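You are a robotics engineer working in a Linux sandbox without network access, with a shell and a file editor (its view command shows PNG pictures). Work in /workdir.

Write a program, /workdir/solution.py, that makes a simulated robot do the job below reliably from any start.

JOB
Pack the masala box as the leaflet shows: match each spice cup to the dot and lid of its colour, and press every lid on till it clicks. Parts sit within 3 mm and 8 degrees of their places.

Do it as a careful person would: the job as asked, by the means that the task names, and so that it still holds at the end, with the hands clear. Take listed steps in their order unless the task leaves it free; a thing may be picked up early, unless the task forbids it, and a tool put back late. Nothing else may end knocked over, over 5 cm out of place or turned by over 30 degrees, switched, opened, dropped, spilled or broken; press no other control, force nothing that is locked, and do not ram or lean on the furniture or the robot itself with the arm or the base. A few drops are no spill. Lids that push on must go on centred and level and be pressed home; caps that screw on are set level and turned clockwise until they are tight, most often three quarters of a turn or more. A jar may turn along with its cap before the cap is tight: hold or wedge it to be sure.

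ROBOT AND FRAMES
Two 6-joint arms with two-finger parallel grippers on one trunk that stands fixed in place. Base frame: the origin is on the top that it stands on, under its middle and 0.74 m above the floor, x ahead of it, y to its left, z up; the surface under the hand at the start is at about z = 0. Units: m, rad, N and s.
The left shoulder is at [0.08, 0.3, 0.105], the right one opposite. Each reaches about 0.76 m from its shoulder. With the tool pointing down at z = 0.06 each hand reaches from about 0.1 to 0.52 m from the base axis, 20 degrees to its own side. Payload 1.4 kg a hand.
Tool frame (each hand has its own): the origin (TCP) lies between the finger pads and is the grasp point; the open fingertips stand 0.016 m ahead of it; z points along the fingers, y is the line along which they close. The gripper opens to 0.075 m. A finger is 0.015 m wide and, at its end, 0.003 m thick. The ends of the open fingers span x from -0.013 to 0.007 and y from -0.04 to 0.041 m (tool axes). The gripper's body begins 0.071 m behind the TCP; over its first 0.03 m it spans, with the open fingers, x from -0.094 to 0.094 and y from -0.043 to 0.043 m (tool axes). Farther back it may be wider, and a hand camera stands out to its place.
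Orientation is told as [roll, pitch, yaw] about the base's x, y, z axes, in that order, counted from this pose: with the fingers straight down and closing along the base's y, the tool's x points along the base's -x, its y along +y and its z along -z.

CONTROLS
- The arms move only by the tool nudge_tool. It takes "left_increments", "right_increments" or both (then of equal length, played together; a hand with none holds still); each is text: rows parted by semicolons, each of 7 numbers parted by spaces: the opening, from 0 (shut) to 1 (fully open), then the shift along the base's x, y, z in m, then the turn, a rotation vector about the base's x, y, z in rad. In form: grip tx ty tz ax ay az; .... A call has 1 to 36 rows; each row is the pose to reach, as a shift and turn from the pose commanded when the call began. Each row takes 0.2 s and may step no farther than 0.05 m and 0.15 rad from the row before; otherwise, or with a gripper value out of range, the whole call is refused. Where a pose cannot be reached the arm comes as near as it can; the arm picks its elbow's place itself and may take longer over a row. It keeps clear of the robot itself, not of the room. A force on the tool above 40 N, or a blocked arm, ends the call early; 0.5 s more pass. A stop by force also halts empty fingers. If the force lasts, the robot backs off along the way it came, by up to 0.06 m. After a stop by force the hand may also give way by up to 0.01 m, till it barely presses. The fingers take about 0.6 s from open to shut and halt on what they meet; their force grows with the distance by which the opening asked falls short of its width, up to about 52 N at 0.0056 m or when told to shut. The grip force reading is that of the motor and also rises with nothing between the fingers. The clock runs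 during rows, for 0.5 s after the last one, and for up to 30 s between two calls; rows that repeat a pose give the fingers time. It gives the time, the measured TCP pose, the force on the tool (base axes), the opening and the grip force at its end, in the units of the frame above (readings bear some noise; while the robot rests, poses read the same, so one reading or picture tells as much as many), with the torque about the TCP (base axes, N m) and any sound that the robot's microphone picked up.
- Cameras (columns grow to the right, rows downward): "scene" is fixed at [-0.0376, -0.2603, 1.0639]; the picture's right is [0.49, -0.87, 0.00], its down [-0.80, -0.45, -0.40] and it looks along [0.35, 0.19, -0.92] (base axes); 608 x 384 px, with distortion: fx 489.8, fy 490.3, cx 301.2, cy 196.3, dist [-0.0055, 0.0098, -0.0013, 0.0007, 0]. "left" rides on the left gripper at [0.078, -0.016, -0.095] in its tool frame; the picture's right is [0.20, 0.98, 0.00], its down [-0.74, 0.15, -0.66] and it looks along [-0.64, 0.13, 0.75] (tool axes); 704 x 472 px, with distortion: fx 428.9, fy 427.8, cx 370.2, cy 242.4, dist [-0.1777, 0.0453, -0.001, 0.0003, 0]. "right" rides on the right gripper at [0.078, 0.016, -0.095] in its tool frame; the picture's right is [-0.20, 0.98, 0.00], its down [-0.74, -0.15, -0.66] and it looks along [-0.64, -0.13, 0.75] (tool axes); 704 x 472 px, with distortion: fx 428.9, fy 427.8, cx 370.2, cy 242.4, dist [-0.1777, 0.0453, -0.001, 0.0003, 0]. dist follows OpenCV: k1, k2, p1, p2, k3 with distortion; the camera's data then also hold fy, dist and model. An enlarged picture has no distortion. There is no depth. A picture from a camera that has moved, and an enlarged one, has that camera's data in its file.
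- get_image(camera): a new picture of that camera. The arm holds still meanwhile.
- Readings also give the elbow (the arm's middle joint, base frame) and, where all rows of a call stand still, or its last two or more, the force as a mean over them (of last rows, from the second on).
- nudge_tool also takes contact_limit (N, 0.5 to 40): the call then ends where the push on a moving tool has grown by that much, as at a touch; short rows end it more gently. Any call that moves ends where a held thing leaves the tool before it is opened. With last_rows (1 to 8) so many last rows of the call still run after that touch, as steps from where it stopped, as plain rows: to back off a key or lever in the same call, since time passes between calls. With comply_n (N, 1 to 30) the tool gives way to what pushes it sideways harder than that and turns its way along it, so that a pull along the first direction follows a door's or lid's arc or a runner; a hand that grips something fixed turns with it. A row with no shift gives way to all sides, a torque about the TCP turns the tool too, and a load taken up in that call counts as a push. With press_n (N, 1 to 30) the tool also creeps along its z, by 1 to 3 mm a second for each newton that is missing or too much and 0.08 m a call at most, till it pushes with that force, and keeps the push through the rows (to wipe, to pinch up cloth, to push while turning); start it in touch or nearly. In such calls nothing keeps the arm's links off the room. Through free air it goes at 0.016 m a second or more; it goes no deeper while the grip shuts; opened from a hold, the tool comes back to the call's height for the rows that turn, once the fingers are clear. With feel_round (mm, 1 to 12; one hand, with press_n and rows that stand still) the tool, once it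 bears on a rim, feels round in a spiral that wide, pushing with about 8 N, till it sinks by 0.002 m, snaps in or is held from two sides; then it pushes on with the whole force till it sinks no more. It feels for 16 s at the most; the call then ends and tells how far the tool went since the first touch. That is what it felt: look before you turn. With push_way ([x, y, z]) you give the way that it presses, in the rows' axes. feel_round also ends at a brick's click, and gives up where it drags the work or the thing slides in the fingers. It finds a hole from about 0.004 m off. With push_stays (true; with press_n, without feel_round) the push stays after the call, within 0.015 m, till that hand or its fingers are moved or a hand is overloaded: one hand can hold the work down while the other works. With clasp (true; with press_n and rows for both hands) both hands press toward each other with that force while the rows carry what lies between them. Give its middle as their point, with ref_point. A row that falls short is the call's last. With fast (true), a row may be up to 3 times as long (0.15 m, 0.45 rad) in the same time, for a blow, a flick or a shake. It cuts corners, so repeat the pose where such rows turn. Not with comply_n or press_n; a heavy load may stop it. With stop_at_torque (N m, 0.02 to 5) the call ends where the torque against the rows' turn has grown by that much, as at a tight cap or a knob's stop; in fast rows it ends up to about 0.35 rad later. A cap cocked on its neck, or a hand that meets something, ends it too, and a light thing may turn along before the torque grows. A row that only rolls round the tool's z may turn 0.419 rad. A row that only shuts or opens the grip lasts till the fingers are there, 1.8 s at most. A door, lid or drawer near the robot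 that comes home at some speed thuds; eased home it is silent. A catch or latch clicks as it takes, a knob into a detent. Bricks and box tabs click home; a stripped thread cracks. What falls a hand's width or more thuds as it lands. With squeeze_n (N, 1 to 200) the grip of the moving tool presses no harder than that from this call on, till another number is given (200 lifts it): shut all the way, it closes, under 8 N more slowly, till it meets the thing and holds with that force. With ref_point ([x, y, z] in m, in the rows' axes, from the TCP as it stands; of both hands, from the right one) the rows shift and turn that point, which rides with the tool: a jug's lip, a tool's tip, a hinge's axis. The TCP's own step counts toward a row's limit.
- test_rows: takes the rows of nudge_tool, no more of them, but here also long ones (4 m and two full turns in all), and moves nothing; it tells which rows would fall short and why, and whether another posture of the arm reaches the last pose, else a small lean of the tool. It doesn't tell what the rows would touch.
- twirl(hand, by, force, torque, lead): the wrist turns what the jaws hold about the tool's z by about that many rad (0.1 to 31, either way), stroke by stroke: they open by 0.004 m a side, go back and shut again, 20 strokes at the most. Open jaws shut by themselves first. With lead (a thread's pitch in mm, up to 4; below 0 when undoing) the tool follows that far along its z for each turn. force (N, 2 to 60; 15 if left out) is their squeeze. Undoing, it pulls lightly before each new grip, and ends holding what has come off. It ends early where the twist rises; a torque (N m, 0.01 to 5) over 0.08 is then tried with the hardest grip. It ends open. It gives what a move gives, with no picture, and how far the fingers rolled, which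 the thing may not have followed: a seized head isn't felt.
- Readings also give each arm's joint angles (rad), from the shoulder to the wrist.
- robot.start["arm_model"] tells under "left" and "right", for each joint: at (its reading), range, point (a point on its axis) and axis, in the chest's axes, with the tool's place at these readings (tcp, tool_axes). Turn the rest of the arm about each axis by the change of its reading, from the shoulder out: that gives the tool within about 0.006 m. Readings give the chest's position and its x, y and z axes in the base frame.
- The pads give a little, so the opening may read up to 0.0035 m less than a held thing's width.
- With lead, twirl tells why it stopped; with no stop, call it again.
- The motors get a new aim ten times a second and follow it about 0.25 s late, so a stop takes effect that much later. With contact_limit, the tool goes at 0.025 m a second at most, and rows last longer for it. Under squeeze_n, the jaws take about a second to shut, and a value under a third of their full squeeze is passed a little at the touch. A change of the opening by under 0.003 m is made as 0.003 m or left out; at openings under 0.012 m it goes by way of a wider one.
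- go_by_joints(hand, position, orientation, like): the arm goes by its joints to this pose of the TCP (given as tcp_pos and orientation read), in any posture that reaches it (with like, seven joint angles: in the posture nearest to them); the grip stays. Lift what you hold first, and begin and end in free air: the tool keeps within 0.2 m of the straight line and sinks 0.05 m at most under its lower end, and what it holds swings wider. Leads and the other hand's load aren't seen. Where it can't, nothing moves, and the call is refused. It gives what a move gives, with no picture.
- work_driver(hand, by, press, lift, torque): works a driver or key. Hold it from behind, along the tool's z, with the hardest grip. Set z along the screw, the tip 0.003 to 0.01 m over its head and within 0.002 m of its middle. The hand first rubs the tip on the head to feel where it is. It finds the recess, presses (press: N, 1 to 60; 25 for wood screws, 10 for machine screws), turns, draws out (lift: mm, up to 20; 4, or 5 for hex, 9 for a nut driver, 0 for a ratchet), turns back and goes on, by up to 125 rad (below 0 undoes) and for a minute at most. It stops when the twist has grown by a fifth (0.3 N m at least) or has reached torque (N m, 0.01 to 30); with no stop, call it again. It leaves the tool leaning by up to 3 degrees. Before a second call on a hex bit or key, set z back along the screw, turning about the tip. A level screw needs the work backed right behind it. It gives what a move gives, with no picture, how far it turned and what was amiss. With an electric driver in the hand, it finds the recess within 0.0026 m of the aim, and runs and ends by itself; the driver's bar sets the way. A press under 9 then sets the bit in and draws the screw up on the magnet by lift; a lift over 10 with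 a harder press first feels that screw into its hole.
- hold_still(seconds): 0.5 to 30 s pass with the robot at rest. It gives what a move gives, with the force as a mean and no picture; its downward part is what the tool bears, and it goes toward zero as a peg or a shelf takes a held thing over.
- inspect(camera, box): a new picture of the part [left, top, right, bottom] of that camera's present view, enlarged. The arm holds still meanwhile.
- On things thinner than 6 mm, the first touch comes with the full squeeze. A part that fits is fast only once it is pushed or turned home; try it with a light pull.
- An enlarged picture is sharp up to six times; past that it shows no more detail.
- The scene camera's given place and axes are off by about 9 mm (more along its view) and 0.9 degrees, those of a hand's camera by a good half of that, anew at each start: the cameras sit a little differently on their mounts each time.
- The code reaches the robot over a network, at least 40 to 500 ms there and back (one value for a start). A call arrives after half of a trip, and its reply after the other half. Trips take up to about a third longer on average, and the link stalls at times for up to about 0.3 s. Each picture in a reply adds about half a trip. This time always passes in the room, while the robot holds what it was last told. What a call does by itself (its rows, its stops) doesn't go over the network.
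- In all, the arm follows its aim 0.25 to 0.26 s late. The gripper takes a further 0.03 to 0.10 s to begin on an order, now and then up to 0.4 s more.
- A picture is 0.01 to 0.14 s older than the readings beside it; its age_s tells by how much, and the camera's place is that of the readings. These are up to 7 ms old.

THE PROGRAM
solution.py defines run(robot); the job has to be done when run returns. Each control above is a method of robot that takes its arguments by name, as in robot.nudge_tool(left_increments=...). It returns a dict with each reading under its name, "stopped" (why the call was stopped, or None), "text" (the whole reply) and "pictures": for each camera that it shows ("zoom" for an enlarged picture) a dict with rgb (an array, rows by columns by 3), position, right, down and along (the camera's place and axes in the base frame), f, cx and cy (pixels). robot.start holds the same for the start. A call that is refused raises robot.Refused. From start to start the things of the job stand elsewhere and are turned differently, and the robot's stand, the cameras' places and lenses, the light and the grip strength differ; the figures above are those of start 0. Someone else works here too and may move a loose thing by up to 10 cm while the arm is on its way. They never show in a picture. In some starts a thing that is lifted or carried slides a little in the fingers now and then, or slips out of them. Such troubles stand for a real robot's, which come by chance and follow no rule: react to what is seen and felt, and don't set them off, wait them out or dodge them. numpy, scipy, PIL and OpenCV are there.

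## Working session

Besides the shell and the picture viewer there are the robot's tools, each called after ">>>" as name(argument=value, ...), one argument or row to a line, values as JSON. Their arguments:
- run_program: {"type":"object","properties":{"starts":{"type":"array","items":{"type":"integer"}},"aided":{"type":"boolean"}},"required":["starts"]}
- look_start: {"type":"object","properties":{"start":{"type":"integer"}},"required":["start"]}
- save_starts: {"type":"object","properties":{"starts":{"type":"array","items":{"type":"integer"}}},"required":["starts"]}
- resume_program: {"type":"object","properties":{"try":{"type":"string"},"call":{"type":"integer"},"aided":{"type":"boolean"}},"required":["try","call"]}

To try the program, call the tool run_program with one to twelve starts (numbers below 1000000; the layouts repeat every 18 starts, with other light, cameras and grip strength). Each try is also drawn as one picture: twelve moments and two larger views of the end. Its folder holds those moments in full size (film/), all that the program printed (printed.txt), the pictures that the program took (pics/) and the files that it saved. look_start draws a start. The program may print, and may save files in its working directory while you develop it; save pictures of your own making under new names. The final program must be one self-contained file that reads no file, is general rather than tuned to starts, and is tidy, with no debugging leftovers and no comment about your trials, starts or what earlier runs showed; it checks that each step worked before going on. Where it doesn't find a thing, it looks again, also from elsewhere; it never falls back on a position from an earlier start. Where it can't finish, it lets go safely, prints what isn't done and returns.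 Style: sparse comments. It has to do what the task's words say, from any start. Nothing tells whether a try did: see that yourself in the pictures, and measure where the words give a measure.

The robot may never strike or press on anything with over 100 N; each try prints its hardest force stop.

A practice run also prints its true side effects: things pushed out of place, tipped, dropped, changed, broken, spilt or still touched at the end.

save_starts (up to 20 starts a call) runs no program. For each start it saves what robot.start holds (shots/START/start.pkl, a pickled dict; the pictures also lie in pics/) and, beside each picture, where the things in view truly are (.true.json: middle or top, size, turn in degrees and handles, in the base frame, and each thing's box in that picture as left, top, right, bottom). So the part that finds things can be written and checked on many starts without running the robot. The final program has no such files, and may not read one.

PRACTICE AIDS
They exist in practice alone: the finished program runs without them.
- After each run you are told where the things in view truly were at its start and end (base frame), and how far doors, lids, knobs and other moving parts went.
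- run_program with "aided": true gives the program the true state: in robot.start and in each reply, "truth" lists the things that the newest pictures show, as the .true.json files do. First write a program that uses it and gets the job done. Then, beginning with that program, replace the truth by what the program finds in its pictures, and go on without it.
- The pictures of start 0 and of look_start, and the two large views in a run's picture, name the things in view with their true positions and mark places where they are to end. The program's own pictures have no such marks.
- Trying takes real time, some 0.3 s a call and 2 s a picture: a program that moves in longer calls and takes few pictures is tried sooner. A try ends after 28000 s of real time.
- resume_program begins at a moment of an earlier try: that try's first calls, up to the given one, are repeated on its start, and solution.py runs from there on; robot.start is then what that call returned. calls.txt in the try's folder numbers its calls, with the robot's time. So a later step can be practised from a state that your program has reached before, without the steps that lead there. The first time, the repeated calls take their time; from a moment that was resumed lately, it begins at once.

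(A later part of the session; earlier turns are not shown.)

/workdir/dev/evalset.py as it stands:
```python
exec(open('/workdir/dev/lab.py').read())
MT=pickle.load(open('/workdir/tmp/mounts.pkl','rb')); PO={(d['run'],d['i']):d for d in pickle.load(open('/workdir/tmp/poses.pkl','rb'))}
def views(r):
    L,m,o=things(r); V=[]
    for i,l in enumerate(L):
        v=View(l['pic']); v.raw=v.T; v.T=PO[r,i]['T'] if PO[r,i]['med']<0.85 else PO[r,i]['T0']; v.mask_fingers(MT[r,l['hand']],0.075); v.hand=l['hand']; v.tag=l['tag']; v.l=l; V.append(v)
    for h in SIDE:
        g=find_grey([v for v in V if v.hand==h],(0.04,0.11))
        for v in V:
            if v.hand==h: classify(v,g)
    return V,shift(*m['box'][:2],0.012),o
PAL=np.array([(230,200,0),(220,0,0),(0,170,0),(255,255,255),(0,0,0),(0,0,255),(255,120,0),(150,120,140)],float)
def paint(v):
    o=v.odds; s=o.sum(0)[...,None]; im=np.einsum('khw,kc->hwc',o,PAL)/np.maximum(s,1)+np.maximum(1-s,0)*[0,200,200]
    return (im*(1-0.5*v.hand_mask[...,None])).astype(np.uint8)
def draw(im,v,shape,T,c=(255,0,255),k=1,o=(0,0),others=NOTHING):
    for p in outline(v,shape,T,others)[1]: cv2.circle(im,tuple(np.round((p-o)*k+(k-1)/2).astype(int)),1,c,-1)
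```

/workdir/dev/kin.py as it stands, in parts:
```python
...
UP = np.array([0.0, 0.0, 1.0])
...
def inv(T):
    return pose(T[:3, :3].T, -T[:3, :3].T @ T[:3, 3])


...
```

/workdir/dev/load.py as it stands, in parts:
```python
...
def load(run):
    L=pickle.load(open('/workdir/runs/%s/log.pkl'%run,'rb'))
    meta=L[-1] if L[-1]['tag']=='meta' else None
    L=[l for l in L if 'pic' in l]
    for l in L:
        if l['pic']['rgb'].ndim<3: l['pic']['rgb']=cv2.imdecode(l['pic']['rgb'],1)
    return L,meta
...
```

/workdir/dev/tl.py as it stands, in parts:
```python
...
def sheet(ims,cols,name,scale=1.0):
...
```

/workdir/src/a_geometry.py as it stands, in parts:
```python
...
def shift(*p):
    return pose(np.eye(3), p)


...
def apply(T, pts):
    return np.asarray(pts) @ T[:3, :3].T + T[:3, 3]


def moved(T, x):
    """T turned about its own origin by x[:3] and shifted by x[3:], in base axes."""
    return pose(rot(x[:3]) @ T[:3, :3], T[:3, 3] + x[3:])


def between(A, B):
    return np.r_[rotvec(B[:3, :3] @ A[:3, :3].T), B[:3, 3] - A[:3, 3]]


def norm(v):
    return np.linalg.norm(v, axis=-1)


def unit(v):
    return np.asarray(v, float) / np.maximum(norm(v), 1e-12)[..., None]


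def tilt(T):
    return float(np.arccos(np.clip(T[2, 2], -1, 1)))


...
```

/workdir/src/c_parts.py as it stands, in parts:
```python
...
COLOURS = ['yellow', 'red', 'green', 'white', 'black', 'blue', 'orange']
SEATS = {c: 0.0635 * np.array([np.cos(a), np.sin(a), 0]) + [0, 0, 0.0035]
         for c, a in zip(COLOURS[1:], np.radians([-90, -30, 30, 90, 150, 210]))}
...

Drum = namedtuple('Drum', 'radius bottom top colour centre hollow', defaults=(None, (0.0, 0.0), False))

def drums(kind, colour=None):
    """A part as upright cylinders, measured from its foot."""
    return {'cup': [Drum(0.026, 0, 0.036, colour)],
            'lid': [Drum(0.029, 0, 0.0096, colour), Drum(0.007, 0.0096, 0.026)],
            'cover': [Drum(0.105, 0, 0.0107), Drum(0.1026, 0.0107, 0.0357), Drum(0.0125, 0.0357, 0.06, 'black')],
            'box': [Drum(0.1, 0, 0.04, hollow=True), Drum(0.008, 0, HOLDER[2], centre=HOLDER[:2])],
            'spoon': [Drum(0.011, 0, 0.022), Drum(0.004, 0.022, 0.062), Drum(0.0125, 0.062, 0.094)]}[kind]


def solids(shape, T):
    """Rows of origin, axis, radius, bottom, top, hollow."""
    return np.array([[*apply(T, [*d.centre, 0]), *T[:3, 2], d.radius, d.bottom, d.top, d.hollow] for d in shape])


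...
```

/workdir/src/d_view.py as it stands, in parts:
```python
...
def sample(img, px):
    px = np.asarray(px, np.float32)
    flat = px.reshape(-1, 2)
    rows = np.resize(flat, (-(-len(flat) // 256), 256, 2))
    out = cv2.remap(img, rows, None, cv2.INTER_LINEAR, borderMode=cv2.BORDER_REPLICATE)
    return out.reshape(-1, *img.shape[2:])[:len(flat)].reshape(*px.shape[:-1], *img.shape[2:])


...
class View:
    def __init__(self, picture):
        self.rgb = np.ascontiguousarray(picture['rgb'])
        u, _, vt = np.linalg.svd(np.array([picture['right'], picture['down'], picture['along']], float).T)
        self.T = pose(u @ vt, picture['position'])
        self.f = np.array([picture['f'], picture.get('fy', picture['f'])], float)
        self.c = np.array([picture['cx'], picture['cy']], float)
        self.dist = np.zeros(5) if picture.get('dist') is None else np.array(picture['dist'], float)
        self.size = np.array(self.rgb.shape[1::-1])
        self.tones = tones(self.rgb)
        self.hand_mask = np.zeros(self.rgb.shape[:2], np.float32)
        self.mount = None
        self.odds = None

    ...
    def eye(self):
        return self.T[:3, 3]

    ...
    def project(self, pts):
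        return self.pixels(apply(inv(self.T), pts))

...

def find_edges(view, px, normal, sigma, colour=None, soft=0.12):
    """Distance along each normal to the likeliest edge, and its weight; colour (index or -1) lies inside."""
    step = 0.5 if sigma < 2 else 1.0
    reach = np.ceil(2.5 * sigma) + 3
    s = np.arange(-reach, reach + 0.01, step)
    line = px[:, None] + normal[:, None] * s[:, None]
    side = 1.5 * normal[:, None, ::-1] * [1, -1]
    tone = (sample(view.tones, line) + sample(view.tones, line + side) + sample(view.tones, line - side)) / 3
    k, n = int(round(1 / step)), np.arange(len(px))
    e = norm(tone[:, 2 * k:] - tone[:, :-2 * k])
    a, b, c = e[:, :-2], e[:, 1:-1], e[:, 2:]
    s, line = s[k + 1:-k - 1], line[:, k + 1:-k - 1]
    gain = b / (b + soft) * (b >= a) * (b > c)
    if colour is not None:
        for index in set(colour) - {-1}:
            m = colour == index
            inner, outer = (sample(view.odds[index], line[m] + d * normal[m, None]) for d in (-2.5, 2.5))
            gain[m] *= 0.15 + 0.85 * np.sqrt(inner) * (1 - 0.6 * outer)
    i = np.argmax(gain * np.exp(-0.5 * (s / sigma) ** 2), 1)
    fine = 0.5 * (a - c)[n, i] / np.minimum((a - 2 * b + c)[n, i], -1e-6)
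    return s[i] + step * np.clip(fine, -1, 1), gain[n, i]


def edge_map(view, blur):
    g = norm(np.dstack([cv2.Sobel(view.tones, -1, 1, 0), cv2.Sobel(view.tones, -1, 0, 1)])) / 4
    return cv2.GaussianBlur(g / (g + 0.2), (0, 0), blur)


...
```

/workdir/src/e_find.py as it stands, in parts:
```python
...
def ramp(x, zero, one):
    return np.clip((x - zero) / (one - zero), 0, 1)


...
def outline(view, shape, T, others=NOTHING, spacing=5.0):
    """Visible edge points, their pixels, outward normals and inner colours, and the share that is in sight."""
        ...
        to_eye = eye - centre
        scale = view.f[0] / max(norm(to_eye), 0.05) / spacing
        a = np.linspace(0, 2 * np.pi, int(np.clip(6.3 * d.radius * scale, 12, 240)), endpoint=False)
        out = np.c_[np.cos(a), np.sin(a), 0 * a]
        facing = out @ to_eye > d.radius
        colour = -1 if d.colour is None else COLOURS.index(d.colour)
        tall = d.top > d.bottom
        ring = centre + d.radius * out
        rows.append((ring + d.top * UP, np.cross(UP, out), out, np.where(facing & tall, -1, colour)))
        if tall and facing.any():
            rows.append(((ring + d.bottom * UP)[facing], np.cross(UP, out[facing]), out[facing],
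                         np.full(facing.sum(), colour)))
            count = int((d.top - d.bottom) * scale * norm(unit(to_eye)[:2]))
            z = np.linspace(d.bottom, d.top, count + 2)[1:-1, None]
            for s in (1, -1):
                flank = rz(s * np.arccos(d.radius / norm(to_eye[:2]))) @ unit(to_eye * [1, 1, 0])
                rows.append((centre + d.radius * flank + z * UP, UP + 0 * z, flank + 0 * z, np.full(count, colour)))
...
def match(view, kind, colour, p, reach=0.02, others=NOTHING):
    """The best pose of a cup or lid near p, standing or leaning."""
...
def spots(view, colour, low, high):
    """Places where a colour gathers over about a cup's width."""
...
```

View /workdir/tmp/m.png

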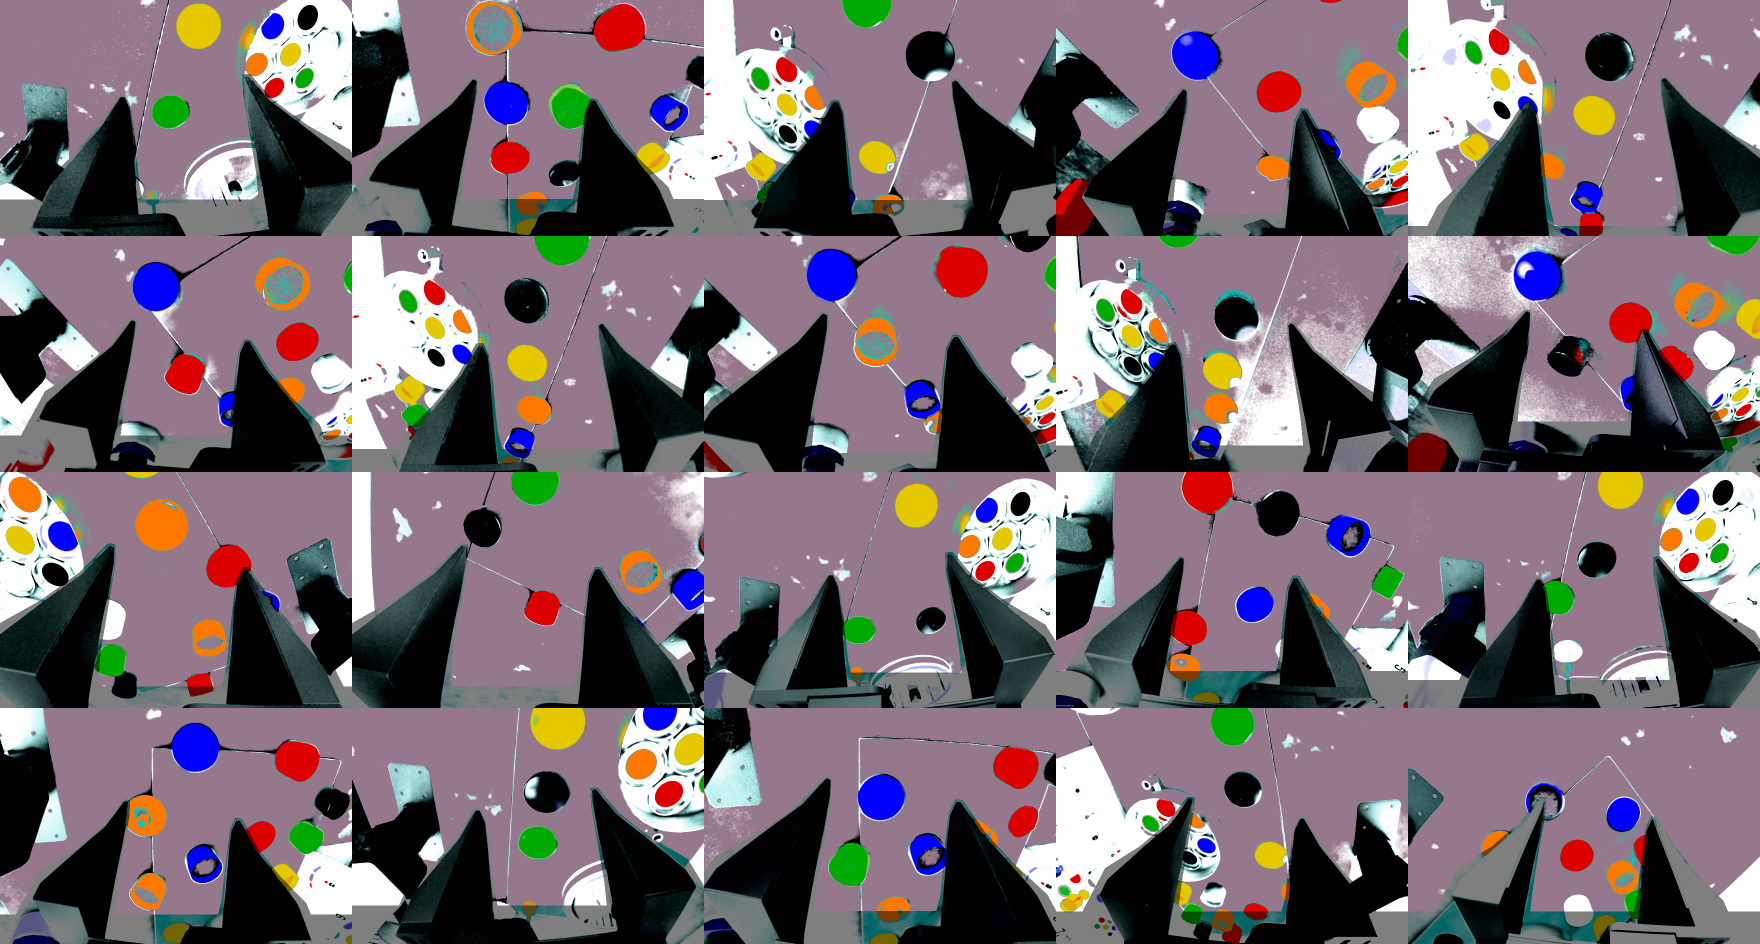

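```bash
cd /workdir; cat > /tmp/t.py <<'E'
exec(open('/workdir/dev/evalset.py').read())
import time
from multiprocessing import Pool
def one(r):
    cv2.setNumThreads(1)
    V,B,o=views(r); R=[]; t0=time.time()
    for i,v in enumerate(V):
        if v.tag=='box': continue
        for c in COLOURS:
            for p in spots(v,c,B[:2,3]+[-0.32,-0.55],B[:2,3]+[0.2,0.55]):
                if norm(p[:2]-B[:2,3])<0.115 or norm(p-v.eye)>0.5: continue
                for k in ('cup','lid'):
                    f=match(v,k,c,p,others=solids(drums('box'),B))
                    if f.quality==0: continue
                    t=o[k,c]; e=apply(f.T,[0,0,t['size'][2]/2])-t['centre']; t2=o[{'cup':'lid','lid':'cup'}[k],c]
                    cls='true' if norm(e)<0.02 else 'kind' if norm(f.T[:2,3]-t2['centre'][:2])<0.03 else 'false'
                    R.append((r,i,v.tag[:4],k,c,cls,f.quality,f.seen,norm(p-v.eye),e,np.degrees(tilt(f.T))-t['tilt'],f.T,PO[r,i]['med']))
    print(r,time.time()-t0,len(R)); return R
R=sum(Pool(2).map(one,RUNS),[]); pickle.dump(R,open('/workdir/tmp/det.pkl','wb'))
E
time python3 /tmp/t.py; cat > /tmp/u.py <<'E'
exec(open('/workdir/dev/evalset.py').read())
R=pickle.load(open('/workdir/tmp/det.pkl','rb'))
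for k in ('cup','lid'):
  for c in COLOURS:
    s=''
    for cls in ('true','kind','false'):
        q=np.array([x[6] for x in R if x[3:6]==(k,c,cls) and x[7]>0.6])
        s+=' | %s %3d %s'%(cls,len(q),np.percentile(q,[3,20,50] if cls=='true' else [50,90,100]).round(2) if len(q) else '')
    T=[x for x in R if x[3:6]==(k,c,'true') and x[7]>0.8 and x[8]<0.27 and x[12]<0.7]
    print(k,c[:3],s,'| err',len(T),(np.percentile([norm(x[9]) for x in T],[50,90])*1e3).round(1),np.percentile([abs(x[10]) for x in T],[50,90]).round(1))
E
python3 /tmp/u.py
```

```text
007_start0 7.941214323043823 276
007_start11 9.146397829055786 319
008_start15 11.13711142539978 382
008_start2 6.57139253616333 218
008_start10 9.129554748535156 321
008_start13 8.027787923812866 280
008_start3 7.765359401702881 268
008_start4 8.782480001449585 290
008_start5 8.639246702194214 294
008_start8 8.749552726745605 308
cup yel  | true  42 [0.49 0.54 0.59] | kind  31 [0.5  0.74 0.81] | false   1 [0.33 0.33 0.33] | err 6 [7.6 9.6] [0.9 2.4]
cup red  | true  46 [0.47 0.58 0.65] | kind  38 [0.46 0.66 0.77] | false  13 [0.4  0.48 0.5 ] | err 8 [4.8 7.1] [1.3 1.8]
cup gre  | true  50 [0.44 0.54 0.59] | kind  26 [0.49 0.73 0.77] | false   1 [0.35 0.35 0.35] | err 9 [6.6 9. ] [0.3 0.8]
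cup whi  | true  51 [0.35 0.51 0.57] | kind  28 [0.49 0.74 0.82] | false 325 [0.19 0.3  0.54] | err 4 [3.6 9. ] [ 2.3 18.5]
cup bla  | true  39 [0.42 0.5  0.54] | kind  25 [0.47 0.53 0.55] | false 124 [0.2  0.36 0.46] | err 10 [6.1 7.5] [0.6 1.9]
cup blu  | true  56 [0.29 0.4  0.57] | kind  37 [0.49 0.67 0.8 ] | false  10 [0.3  0.44 0.45] | err 4 [5.2 7. ] [1.3 6.3]
cup ora  | true  73 [0.25 0.47 0.56] | kind  23 [0.45 0.55 0.66] | false  73 [0.23 0.4  0.48] | err 5 [4.1 5.4] [1.4 5.8]
lid yel  | true  33 [0.52 0.57 0.6 ] | kind  37 [0.42 0.48 0.5 ] | false   7 [0.4  0.47 0.48] | err 1 [1.8 1.8] [6.8 6.8]
lid red  | true  51 [0.53 0.58 0.62] | kind  33 [0.44 0.5  0.54] | false  18 [0.45 0.5  0.53] | err 5 [1.1 2.2] [0.7 1.1]
lid gre  | true  28 [0.55 0.58 0.62] | kind  32 [0.42 0.52 0.57] | false  20 [0.43 0.47 0.66] | err 5 [0.7 2.6] [2.1 3.6]
lid whi  | true  31 [0.42 0.57 0.6 ] | kind  44 [0.4  0.45 0.49] | false 359 [0.18 0.25 0.52] | err 3 [0.5 1.2] [1.1 1.8]
lid bla  | true  29 [0.44 0.49 0.53] | kind  30 [0.47 0.52 0.54] | false 139 [0.22 0.38 0.47] | err 7 [0.6 1. ] [1.2 2.1]
lid blu  | true  44 [0.55 0.58 0.61] | kind  48 [0.36 0.46 0.52] | false  17 [0.43 0.47 0.5 ] | err 7 [4.5 6.9] [1.2 1.6]
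lid ora  | true  35 [0.5  0.56 0.59] | kind  58 [0.36 0.43 0.51] | false  76 [0.28 0.43 0.55] | err 5 [1.7 3.6] [1.3 1.7]
real	0m58.847s
user	1m37.157s
sys	0m1.240s
```

```bash
cd /workdir; cat > /tmp/u.py <<'E'
exec(open('/workdir/dev/evalset.py').read())
R=pickle.load(open('/workdir/tmp/det.pkl','rb'))
T=[x for x in R if x[3]=='cup' and x[5]=='true' and x[7]>0.8 and x[8]<0.27 and x[12]<0.7 and x[0] in RUNS[:4]][:8]
T+=sorted([x for x in R if x[3]=='cup' and x[5]=='kind' and x[7]>0.8 and x[0] in RUNS[:4]],key=lambda x:-x[6])[:4]
C={};ims=[]
for x in T:
    if x[0] not in C: C[x[0]]=views(x[0])
    v=C[x[0]][0][x[1]]; c=v.project(apply(x[11],[0,0,0.018])).astype(int); o=np.clip(c-75,0,[704-150,472-150])
    im=cv2.resize(v.rgb[o[1]:o[1]+150,o[0]:o[0]+150],None,fx=3,fy=3,interpolation=cv2.INTER_CUBIC); draw(im,v,drums(x[3],x[4]),x[11],k=3,o=o)
    cv2.putText(im,'%.2f %s'%(x[6],(x[9]*1e3).round(1)),(5,20),0,0.6,(255,0,255),2); ims.append(im)
sheet(ims,4,'m')
E
python3 /tmp/u.py
```

```text
(no output)
```

View /workdir/tmp/m.png

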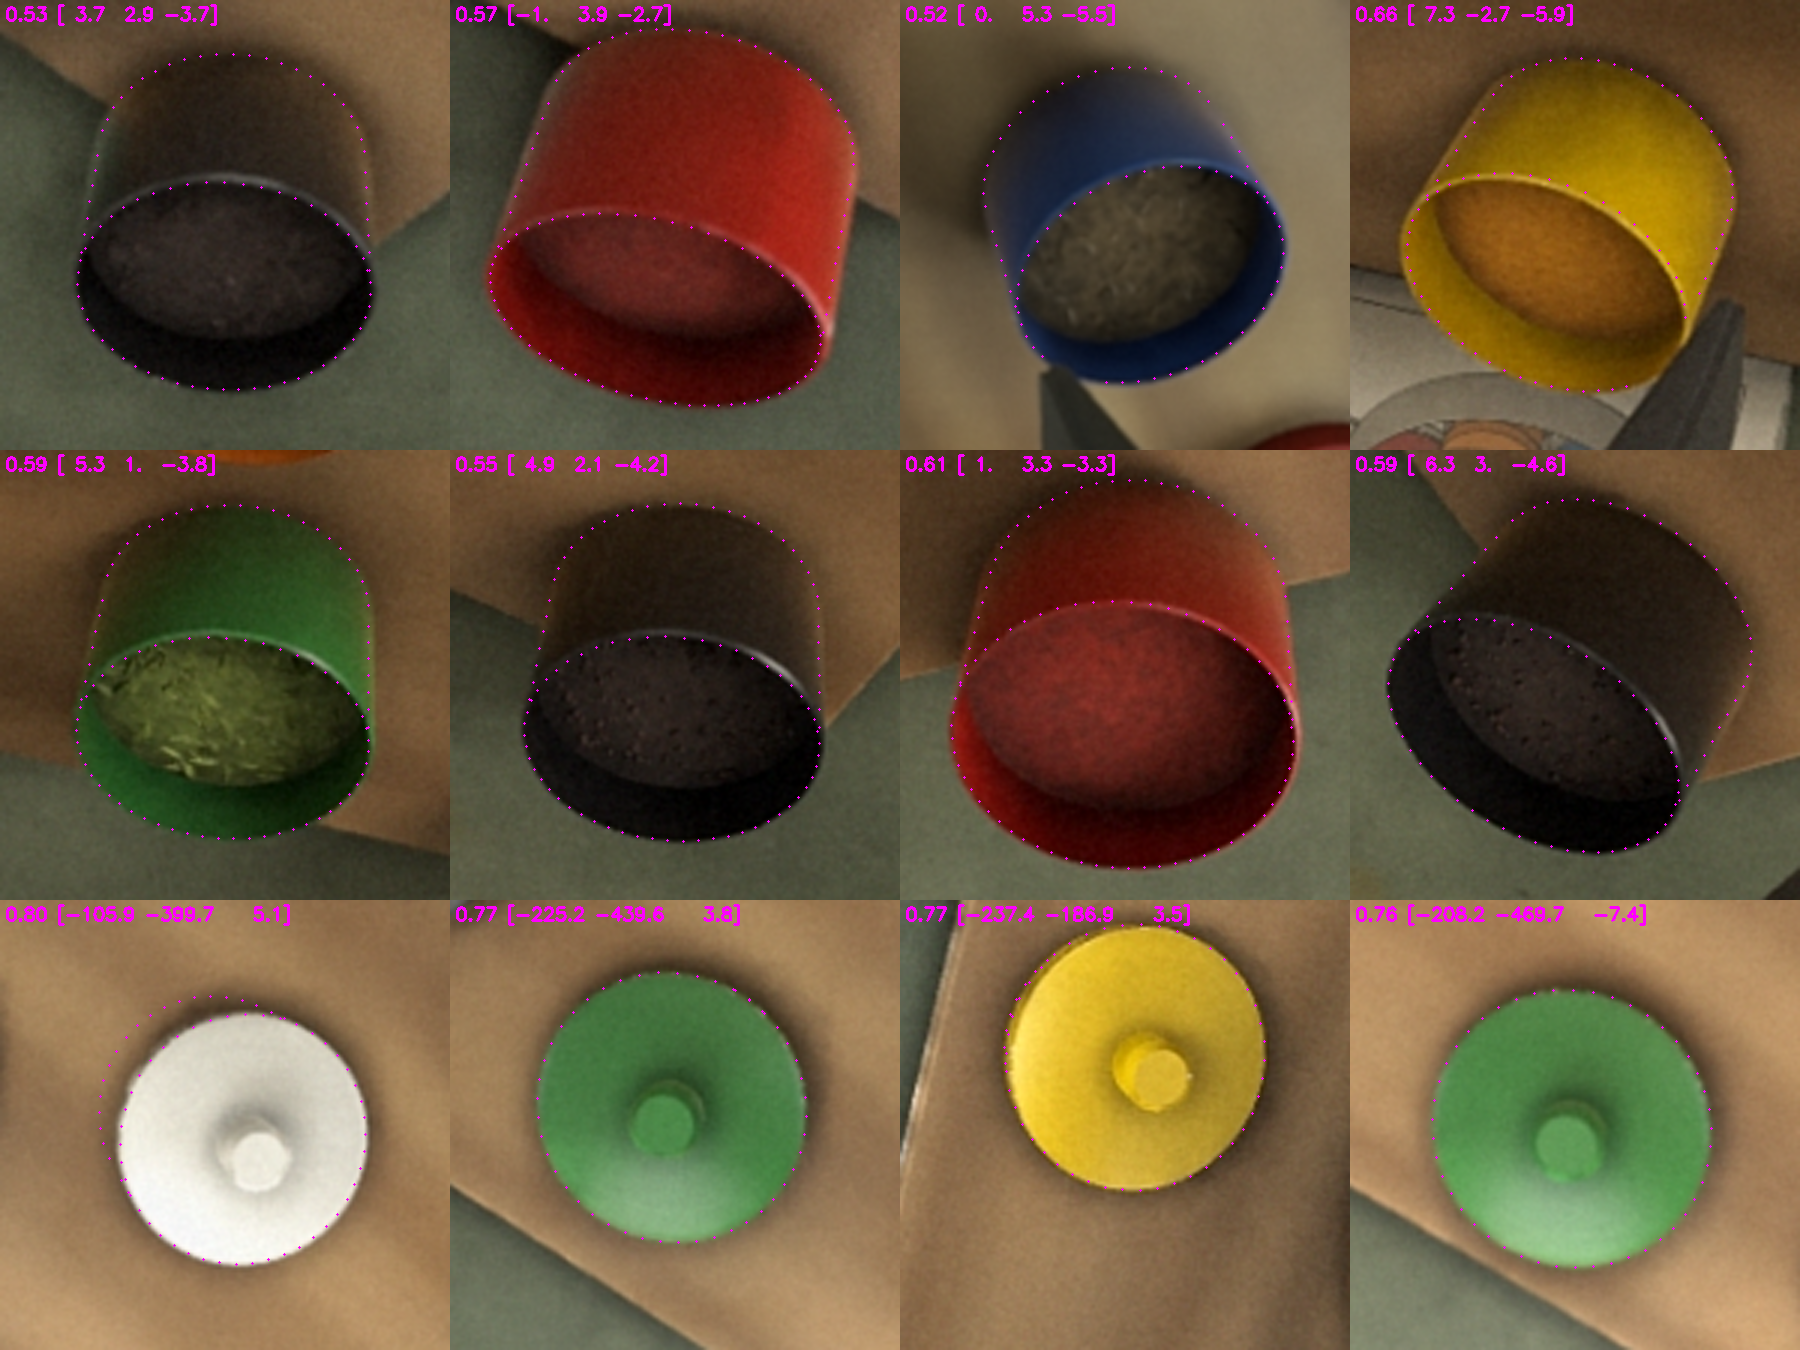

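```bash
cd /workdir; cat > /tmp/t.py <<'E'
exec(open('/workdir/dev/evalset.py').read())
from multiprocessing import Pool
def refine(img,px,normal,gap):
    s=np.arange(-3,3.01,0.5)
    for _ in range(3):
        line=(px+normal*gap[:,None])[:,None]+normal[:,None]*s[:,None]; side=1.5*normal[:,None,::-1]*[1,-1]
        t=(sample(img,line)+sample(img,line+side)+sample(img,line-side))/3
        d=np.diff(t,axis=1); m=(s[1:]+s[:-1])/2; win=np.exp(-0.5*(m/1.3)**2)
        e=np.maximum((d*(d*win[:,None]).sum(1)[:,None]).sum(-1),0)*win
        gap=gap+np.clip(1.5*(e*m).sum(1)/(e.sum(1)+1e-12),-0.5,0.5)
    return gap
def one(r):
    cv2.setNumThreads(1); V,B,o=views(r); out=[]
    for v in V:
        if v.tag!='box' or (v.eye[2]-0.012)/norm(v.eye-B[:3,3])<0.7: continue
        sh=[Drum(0.0199,0.0035,0.0035,c,SEATS[c][:2]) for c in COLOURS]
        f=fit(v,sh,B,0.03,0.005,others=solids(drums('box'),B))
        pts,px,n,col,_=outline(v,sh,f.T,solids(drums('box'),B)); gap,w=find_edges(v,px,n,1.2,col)
        G=[gap]+[refine(cv2.GaussianBlur((v.rgb/255.).astype(np.float32)**g,(0,0),0.5),px,n,gap) for g in (0.5,1,1.5,2.2)]
        out.append([[np.median(g[col==k]) for k in range(7)] for g in G])
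    return out
A=np.array(sum(Pool(2).map(one,RUNS),[])); print(A.shape,COLOURS); print(np.nanmedian(A,0).round(2)); print(np.nanstd(A,0).round(2))
E
time python3 /tmp/t.py 2>&1 | grep -v Warn
```

```text
(45, 5, 7) ['yellow', 'red', 'green', 'white', 'black', 'blue', 'orange']
[[-0.41 -0.29 -0.32  0.27 -0.14 -0.13 -0.11]
 [-0.07  0.03  0.03  0.32  0.03  0.11  0.1 ]
 [ 0.13  0.13  0.11  0.28  0.11  0.19  0.22]
 [ 0.28  0.23  0.22  0.27  0.2   0.26  0.29]
 [ 0.38  0.31  0.33  0.25  0.32  0.35  0.35]]
[[0.16 0.19 0.15 0.12 0.14 0.14 0.17]
 [0.14 0.11 0.1  0.15 0.11 0.11 0.11]
 [0.1  0.09 0.09 0.15 0.09 0.09 0.1 ]
 [0.06 0.07 0.08 0.16 0.08 0.07 0.08]
 [0.08 0.07 0.08 0.18 0.07 0.07 0.07]]
real	0m7.850s
user	0m12.517s
sys	0m1.126s
```

```bash
cd /workdir; python3 - <<'E'
import re
p='src/d_view.py'; s=open(p).read()
s=s.replace("""        self.hand_mask = np.zeros""","""        self.light = cv2.GaussianBlur((self.rgb.astype(np.float32) / 255) ** 2, (0, 0), 0.5)
        self.hand_mask = np.zeros""")
a=s.index('def find_edges'); b=s.index('def edge_map')
s=s[:a]+'''def profiles(img, px, normal, s):
    line = px[:, None] + normal[:, None] * s[:, None]
    side = 1.5 * normal[:, None, ::-1] * [1, -1]
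    return sample(img, np.stack([line - side, line, line + side])).mean(0)


def find_edges(view, px, normal, sigma, colour=None, soft=0.12):
    """Distance along each normal to the likeliest edge, and its weight; colour (index or -1) lies inside."""
    step = 0.5 if sigma < 2 else 1.0
    reach, k = np.ceil(2.5 * sigma) + 3, int(round(1 / step))
    s = np.arange(-reach, reach + 0.01, step)
    tone = profiles(view.tones, px, normal, s)
    e = norm(tone[:, 2 * k:] - tone[:, :-2 * k])
    s, peak = s[k + 1:-k - 1], e[:, 1:-1]
    gain = peak / (peak + soft) * (peak >= e[:, :-2]) * (peak > e[:, 2:])
    for index in set(() if colour is None else colour) - {-1}:
        m = colour == index
        inner, outer = (profiles(view.odds[index], px[m], normal[m], s + d) for d in (-2.5, 2.5))
        gain[m] *= 0.15 + 0.85 * np.sqrt(inner) * (1 - 0.6 * outer)
    best = np.argmax(gain * np.exp(-0.5 * (s / sigma) ** 2), 1)
    gap, weight = s[best], gain[np.arange(len(px)), best]
    # Blur acts on linear light, so only there does an edge lie where it is steepest.
    s = np.arange(-3, 3.01, 0.5)
    middle = s[1:] - 0.25
    window = np.exp(-0.5 * (middle / 1.3) ** 2)
    for _ in range(3 if sigma < 2 else 1):
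        slope = np.diff(profiles(view.light, px + normal * gap[:, None], normal, s), axis=1)
        way = (slope * window[:, None]).sum(1, keepdims=True)
        mass = np.maximum((slope * way).sum(-1), 0) * window
        gap = gap + np.clip(1.5 * (mass @ middle) / (mass.sum(1) + 1e-15), -0.5, 0.5)
    return gap, weight


'''+s[b:]
open(p,'w').write(s)
p='src/c_parts.py'; s=open(p).read()
s=s.replace("Drum = namedtuple('Drum', 'radius bottom top colour centre hollow', defaults=(None, (0.0, 0.0), False))",
"Drum = namedtuple('Drum', 'radius bottom top colour centre wall', defaults=(None, (0.0, 0.0), 0.0))")
s=s.replace("'cup': [Drum(0.026, 0, 0.036, colour)]","'cup': [Drum(0.026, 0, 0.036, colour, wall=0.0012), Drum(0.0248, 0.024, 0.024)]")
s=s.replace("hollow=True","wall=0.0012").replace("d.hollow]","d.wall]").replace("bottom, top, hollow.","bottom, top, wall (0 if not hollow).")
open(p,'w').write(s)
p='src/e_find.py'; s=open(p).read()
s=s.replace("""        rows.append((ring + d.top * UP, np.cross""","""        lip = ring - d.wall * out * ramp(out @ unit(to_eye * [1, 1, 0]), 0.0, 0.5)[:, None] * facing[:, None]
        rows.append((lip + d.top * UP, np.cross""")
open(p,'w').write(s)
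E
cat > /tmp/t.py <<'E'
exec(open('/workdir/dev/evalset.py').read())
from multiprocessing import Pool
NAMES=['cup top far r','cup top far z','cup top near r','cup top near z','cup foot r','cup foot z','cup side r','fill r','fill z','lid top far r','lid top far z','lid top near r','lid top near z','lid foot r','lid foot z','knob top r','knob top z','knob foot r','knob side r','dot r','dot z','rim far r','rim far z','rim near r','rim near z','box foot r','pitch']
IX={n:i for i,n in enumerate(NAMES)}
def one(r):
    cv2.setNumThreads(1); V,B,o=views(r); out=[]
    up={k:shift(*t['centre'][:2],t['foot_top_z'][0]) for k,t in o.items() if t['tilt']==0 and k[0] in('cup','lid')}
    al={k:solids(drums(*k),shift(*t['centre'][:2],t['centre'][2]-t['size'][2]/2)) for k,t in o.items()}; al['box',None]=solids(drums('box'),B)
    up['box',None]=B
    for i,v in enumerate(V):
        T0=v.T.copy()
        for sg in (3,2,1.5,1.5,1.5):
            rows=[]
            for k,T in up.items():
                if norm(T[:3,3]-v.eye)>0.42: continue
                sh=drums(*k) if k[0]!='box' else drums('box')[:1]+[Drum(0.02,0.0035,0.0035,c,SEATS[c][:2]) for c in COLOURS]
                pts,px,n,col,_=outline(v,sh,T,np.vstack([s for j,s in al.items() if j!=k]))
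                if len(pts)<10: continue
                gap,w=find_edges(v,px,n,sg,col); G=((v.project(pts+1e-5*np.eye(3)[:,None])-px)*n).sum(-1).T/1e-5
                D=np.zeros((len(pts),len(NAMES))); l=pts-T[:3,3]
                for j,p in enumerate(l):
                    c=np.zeros(3)
                    if k[0]=='box' and abs(p[2]-0.0035)<1e-6: c=min(SEATS.values(),key=lambda s:norm(s-p)); nm='dot'; D[j,IX['pitch']]=G[j]@unit(c*[1,1,0])
                    elif k[0]=='box': nm='box foot' if p[2]<1e-6 else None if p[2]<0.0399 else 'rim near' if (v.eye-pts[j])[:2]@p[:2]>0 else 'rim far'
                    elif k[0]=='cup': nm='cup foot' if p[2]<1e-6 else 'fill' if norm(p[:2])<0.025 and p[2]<0.035 else 'cup side' if p[2]<0.03599 else 'cup top far' if col[j]>=0 else 'cup top near'
                    elif norm(p[:2])<0.01: nm='knob top' if p[2]>0.02599 else 'knob foot' if p[2]<0.00961 else 'knob side'
                    else: nm='lid foot' if p[2]<1e-6 else None if p[2]<0.00959 else 'lid top far' if col[j]>=0 else 'lid top near'
                    if nm is None: w[j]=0; continue
                    D[j,IX[nm+' r']]=G[j]@unit((p-c)*[1,1,0])
                    if nm+' z' in IX: D[j,IX[nm+' z']]=G[j,2]
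                rows.append(np.c_[-np.cross(pts-v.eye,G),-G,D,gap,w])
            if not rows: break
            R=np.vstack(rows); J=R[:,:6]; gap=R[:,-2]; pr=np.diag(np.r_[[100]*3,[300]*3])**2.; y=np.zeros(6)
            for _ in range(5):
                W=R[:,-1]/(1+((gap-J@y)/(0.5*sg))**2); H=J.T@(J*W[:,None]); y=np.linalg.solve(H+pr,J.T@(W*gap)-pr@between(T0,v.T))
            v.T=moved(v.T,y)
        med=np.median(abs(gap-J@y)) if rows else 9
        out.append((r,i,R if rows else None,v.T,med,len(rows),H))
    return out
O=sum(Pool(2).map(one,RUNS),[]); pickle.dump([(o[0],o[1],o[3],o[4],o[5],o[6]) for o in O],open('/workdir/tmp/poses2.pkl','wb'))
O=[o for o in O if o[4]<0.6 and o[5]>=3]; print(len(O),np.median([o[4] for o in O]))
x=np.zeros(len(NAMES)); ys=[np.zeros(6) for o in O]
for it in range(12):
    A=np.eye(len(x))/0.0003**2; b=0; keep=[]
    for o,y in zip(O,ys):
        R=o[2]; J,D,g=R[:,:6],R[:,6:-2],R[:,-2]; W=R[:,-1]/(1+((g-J@y-D@x)/0.6)**2)
        Hi=np.linalg.inv(J.T@(J*W[:,None])+np.eye(6)*1e3); C=J.T@(D*W[:,None]); u=J.T@(W*g)
        A=A+D.T@(D*W[:,None])-C.T@Hi@C; b=b+D.T@(W*g)-C.T@Hi@u; keep.append((Hi,C,u))
    x=np.linalg.solve(A,b); ys=[Hi@(u-C@x) for Hi,C,u in keep]
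res=np.concatenate([o[2][:,-2]-o[2][:,:6]@y-o[2][:,6:-2]@x for o,y in zip(O,ys)]); Dall=np.vstack([o[2][:,6:] for o in O])
for n,a,s,c in zip(NAMES,x,np.sqrt(np.diag(np.linalg.inv(A))),Dall.T): print('%-16s %.2f +-%.2f  mad %.2f gain %.2f'%(n,a*1e3,s*1e3,np.median(abs(res[c!=0])),np.median(Dall[c!=0,-1])))
E
time python3 /tmp/t.py 2>&1 | grep -v Warn
```

```text
multiprocessing.pool.RemoteTraceback: 
"""
Traceback (most recent call last):
  File "/tmp/t.py", line 38, in one
    out.append((r,i,R if rows else None,v.T,med,len(rows),H))
                                                          ^
UnboundLocalError: cannot access local variable 'H' where it is not associated with a value
"""

The above exception was the direct cause of the following exception:

Traceback (most recent call last):
  File "/tmp/t.py", line 40, in <module>
    O=sum(Pool(2).map(one,RUNS),[]); pickle.dump([(o[0],o[1],o[3],o[4],o[5],o[6]) for o in O],open('/workdir/tmp/poses2.pkl','wb'))
          ~~~~~~~~~~~^^^^^^^^^^
UnboundLocalError: cannot access local variable 'H' where it is not associated with a value
real	0m15.427s
user	0m28.663s
sys	0m1.198s
```

```bash
cd /workdir; sed -i 's/len(rows),H))/len(rows),H if rows else None))/' /tmp/t.py; cp /tmp/t.py dev/dims.py; time python3 /tmp/t.py 2>&1 | grep -v Warn
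```

```text
145 0.42670372781766386
cup top far r    -0.25 +-0.02  mad 0.22 gain 0.83
cup top far z    -0.16 +-0.07  mad 0.22 gain 0.83
cup top near r   0.26 +-0.02  mad 0.28 gain 0.79
cup top near z   0.07 +-0.07  mad 0.28 gain 0.79
cup foot r       -0.55 +-0.03  mad 0.54 gain 0.57
cup foot z       1.94 +-0.09  mad 0.54 gain 0.57
cup side r       -0.05 +-0.02  mad 0.28 gain 0.70
fill r           0.72 +-0.03  mad 0.67 gain 0.74
fill z           -1.96 +-0.07  mad 0.67 gain 0.74
lid top far r    0.09 +-0.02  mad 0.12 gain 0.76
lid top far z    -0.44 +-0.07  mad 0.12 gain 0.76
lid top near r   0.22 +-0.02  mad 0.17 gain 0.79
lid top near z   -0.41 +-0.07  mad 0.17 gain 0.79
lid foot r       -0.13 +-0.03  mad 0.35 gain 0.80
lid foot z       -0.63 +-0.07  mad 0.35 gain 0.80
knob top r       -0.76 +-0.03  mad 0.62 gain 0.63
knob top z       0.12 +-0.07  mad 0.62 gain 0.63
knob foot r      -0.45 +-0.04  mad 0.37 gain 0.76
knob side r      0.14 +-0.03  mad 0.36 gain 0.70
dot r            -0.10 +-0.01  mad 0.10 gain 0.84
dot z            0.69 +-0.06  mad 0.10 gain 0.84
rim far r        -0.51 +-0.02  mad 0.25 gain 0.71
rim far z        0.01 +-0.07  mad 0.25 gain 0.71
rim near r       -0.26 +-0.03  mad 0.41 gain 0.69
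rim near z       -0.47 +-0.07  mad 0.41 gain 0.69
box foot r       -0.35 +-0.03  mad 1.44 gain 0.52
pitch            -0.48 +-0.01  mad 0.10 gain 0.83
real	0m20.700s
user	0m34.264s
sys	0m1.053s
```

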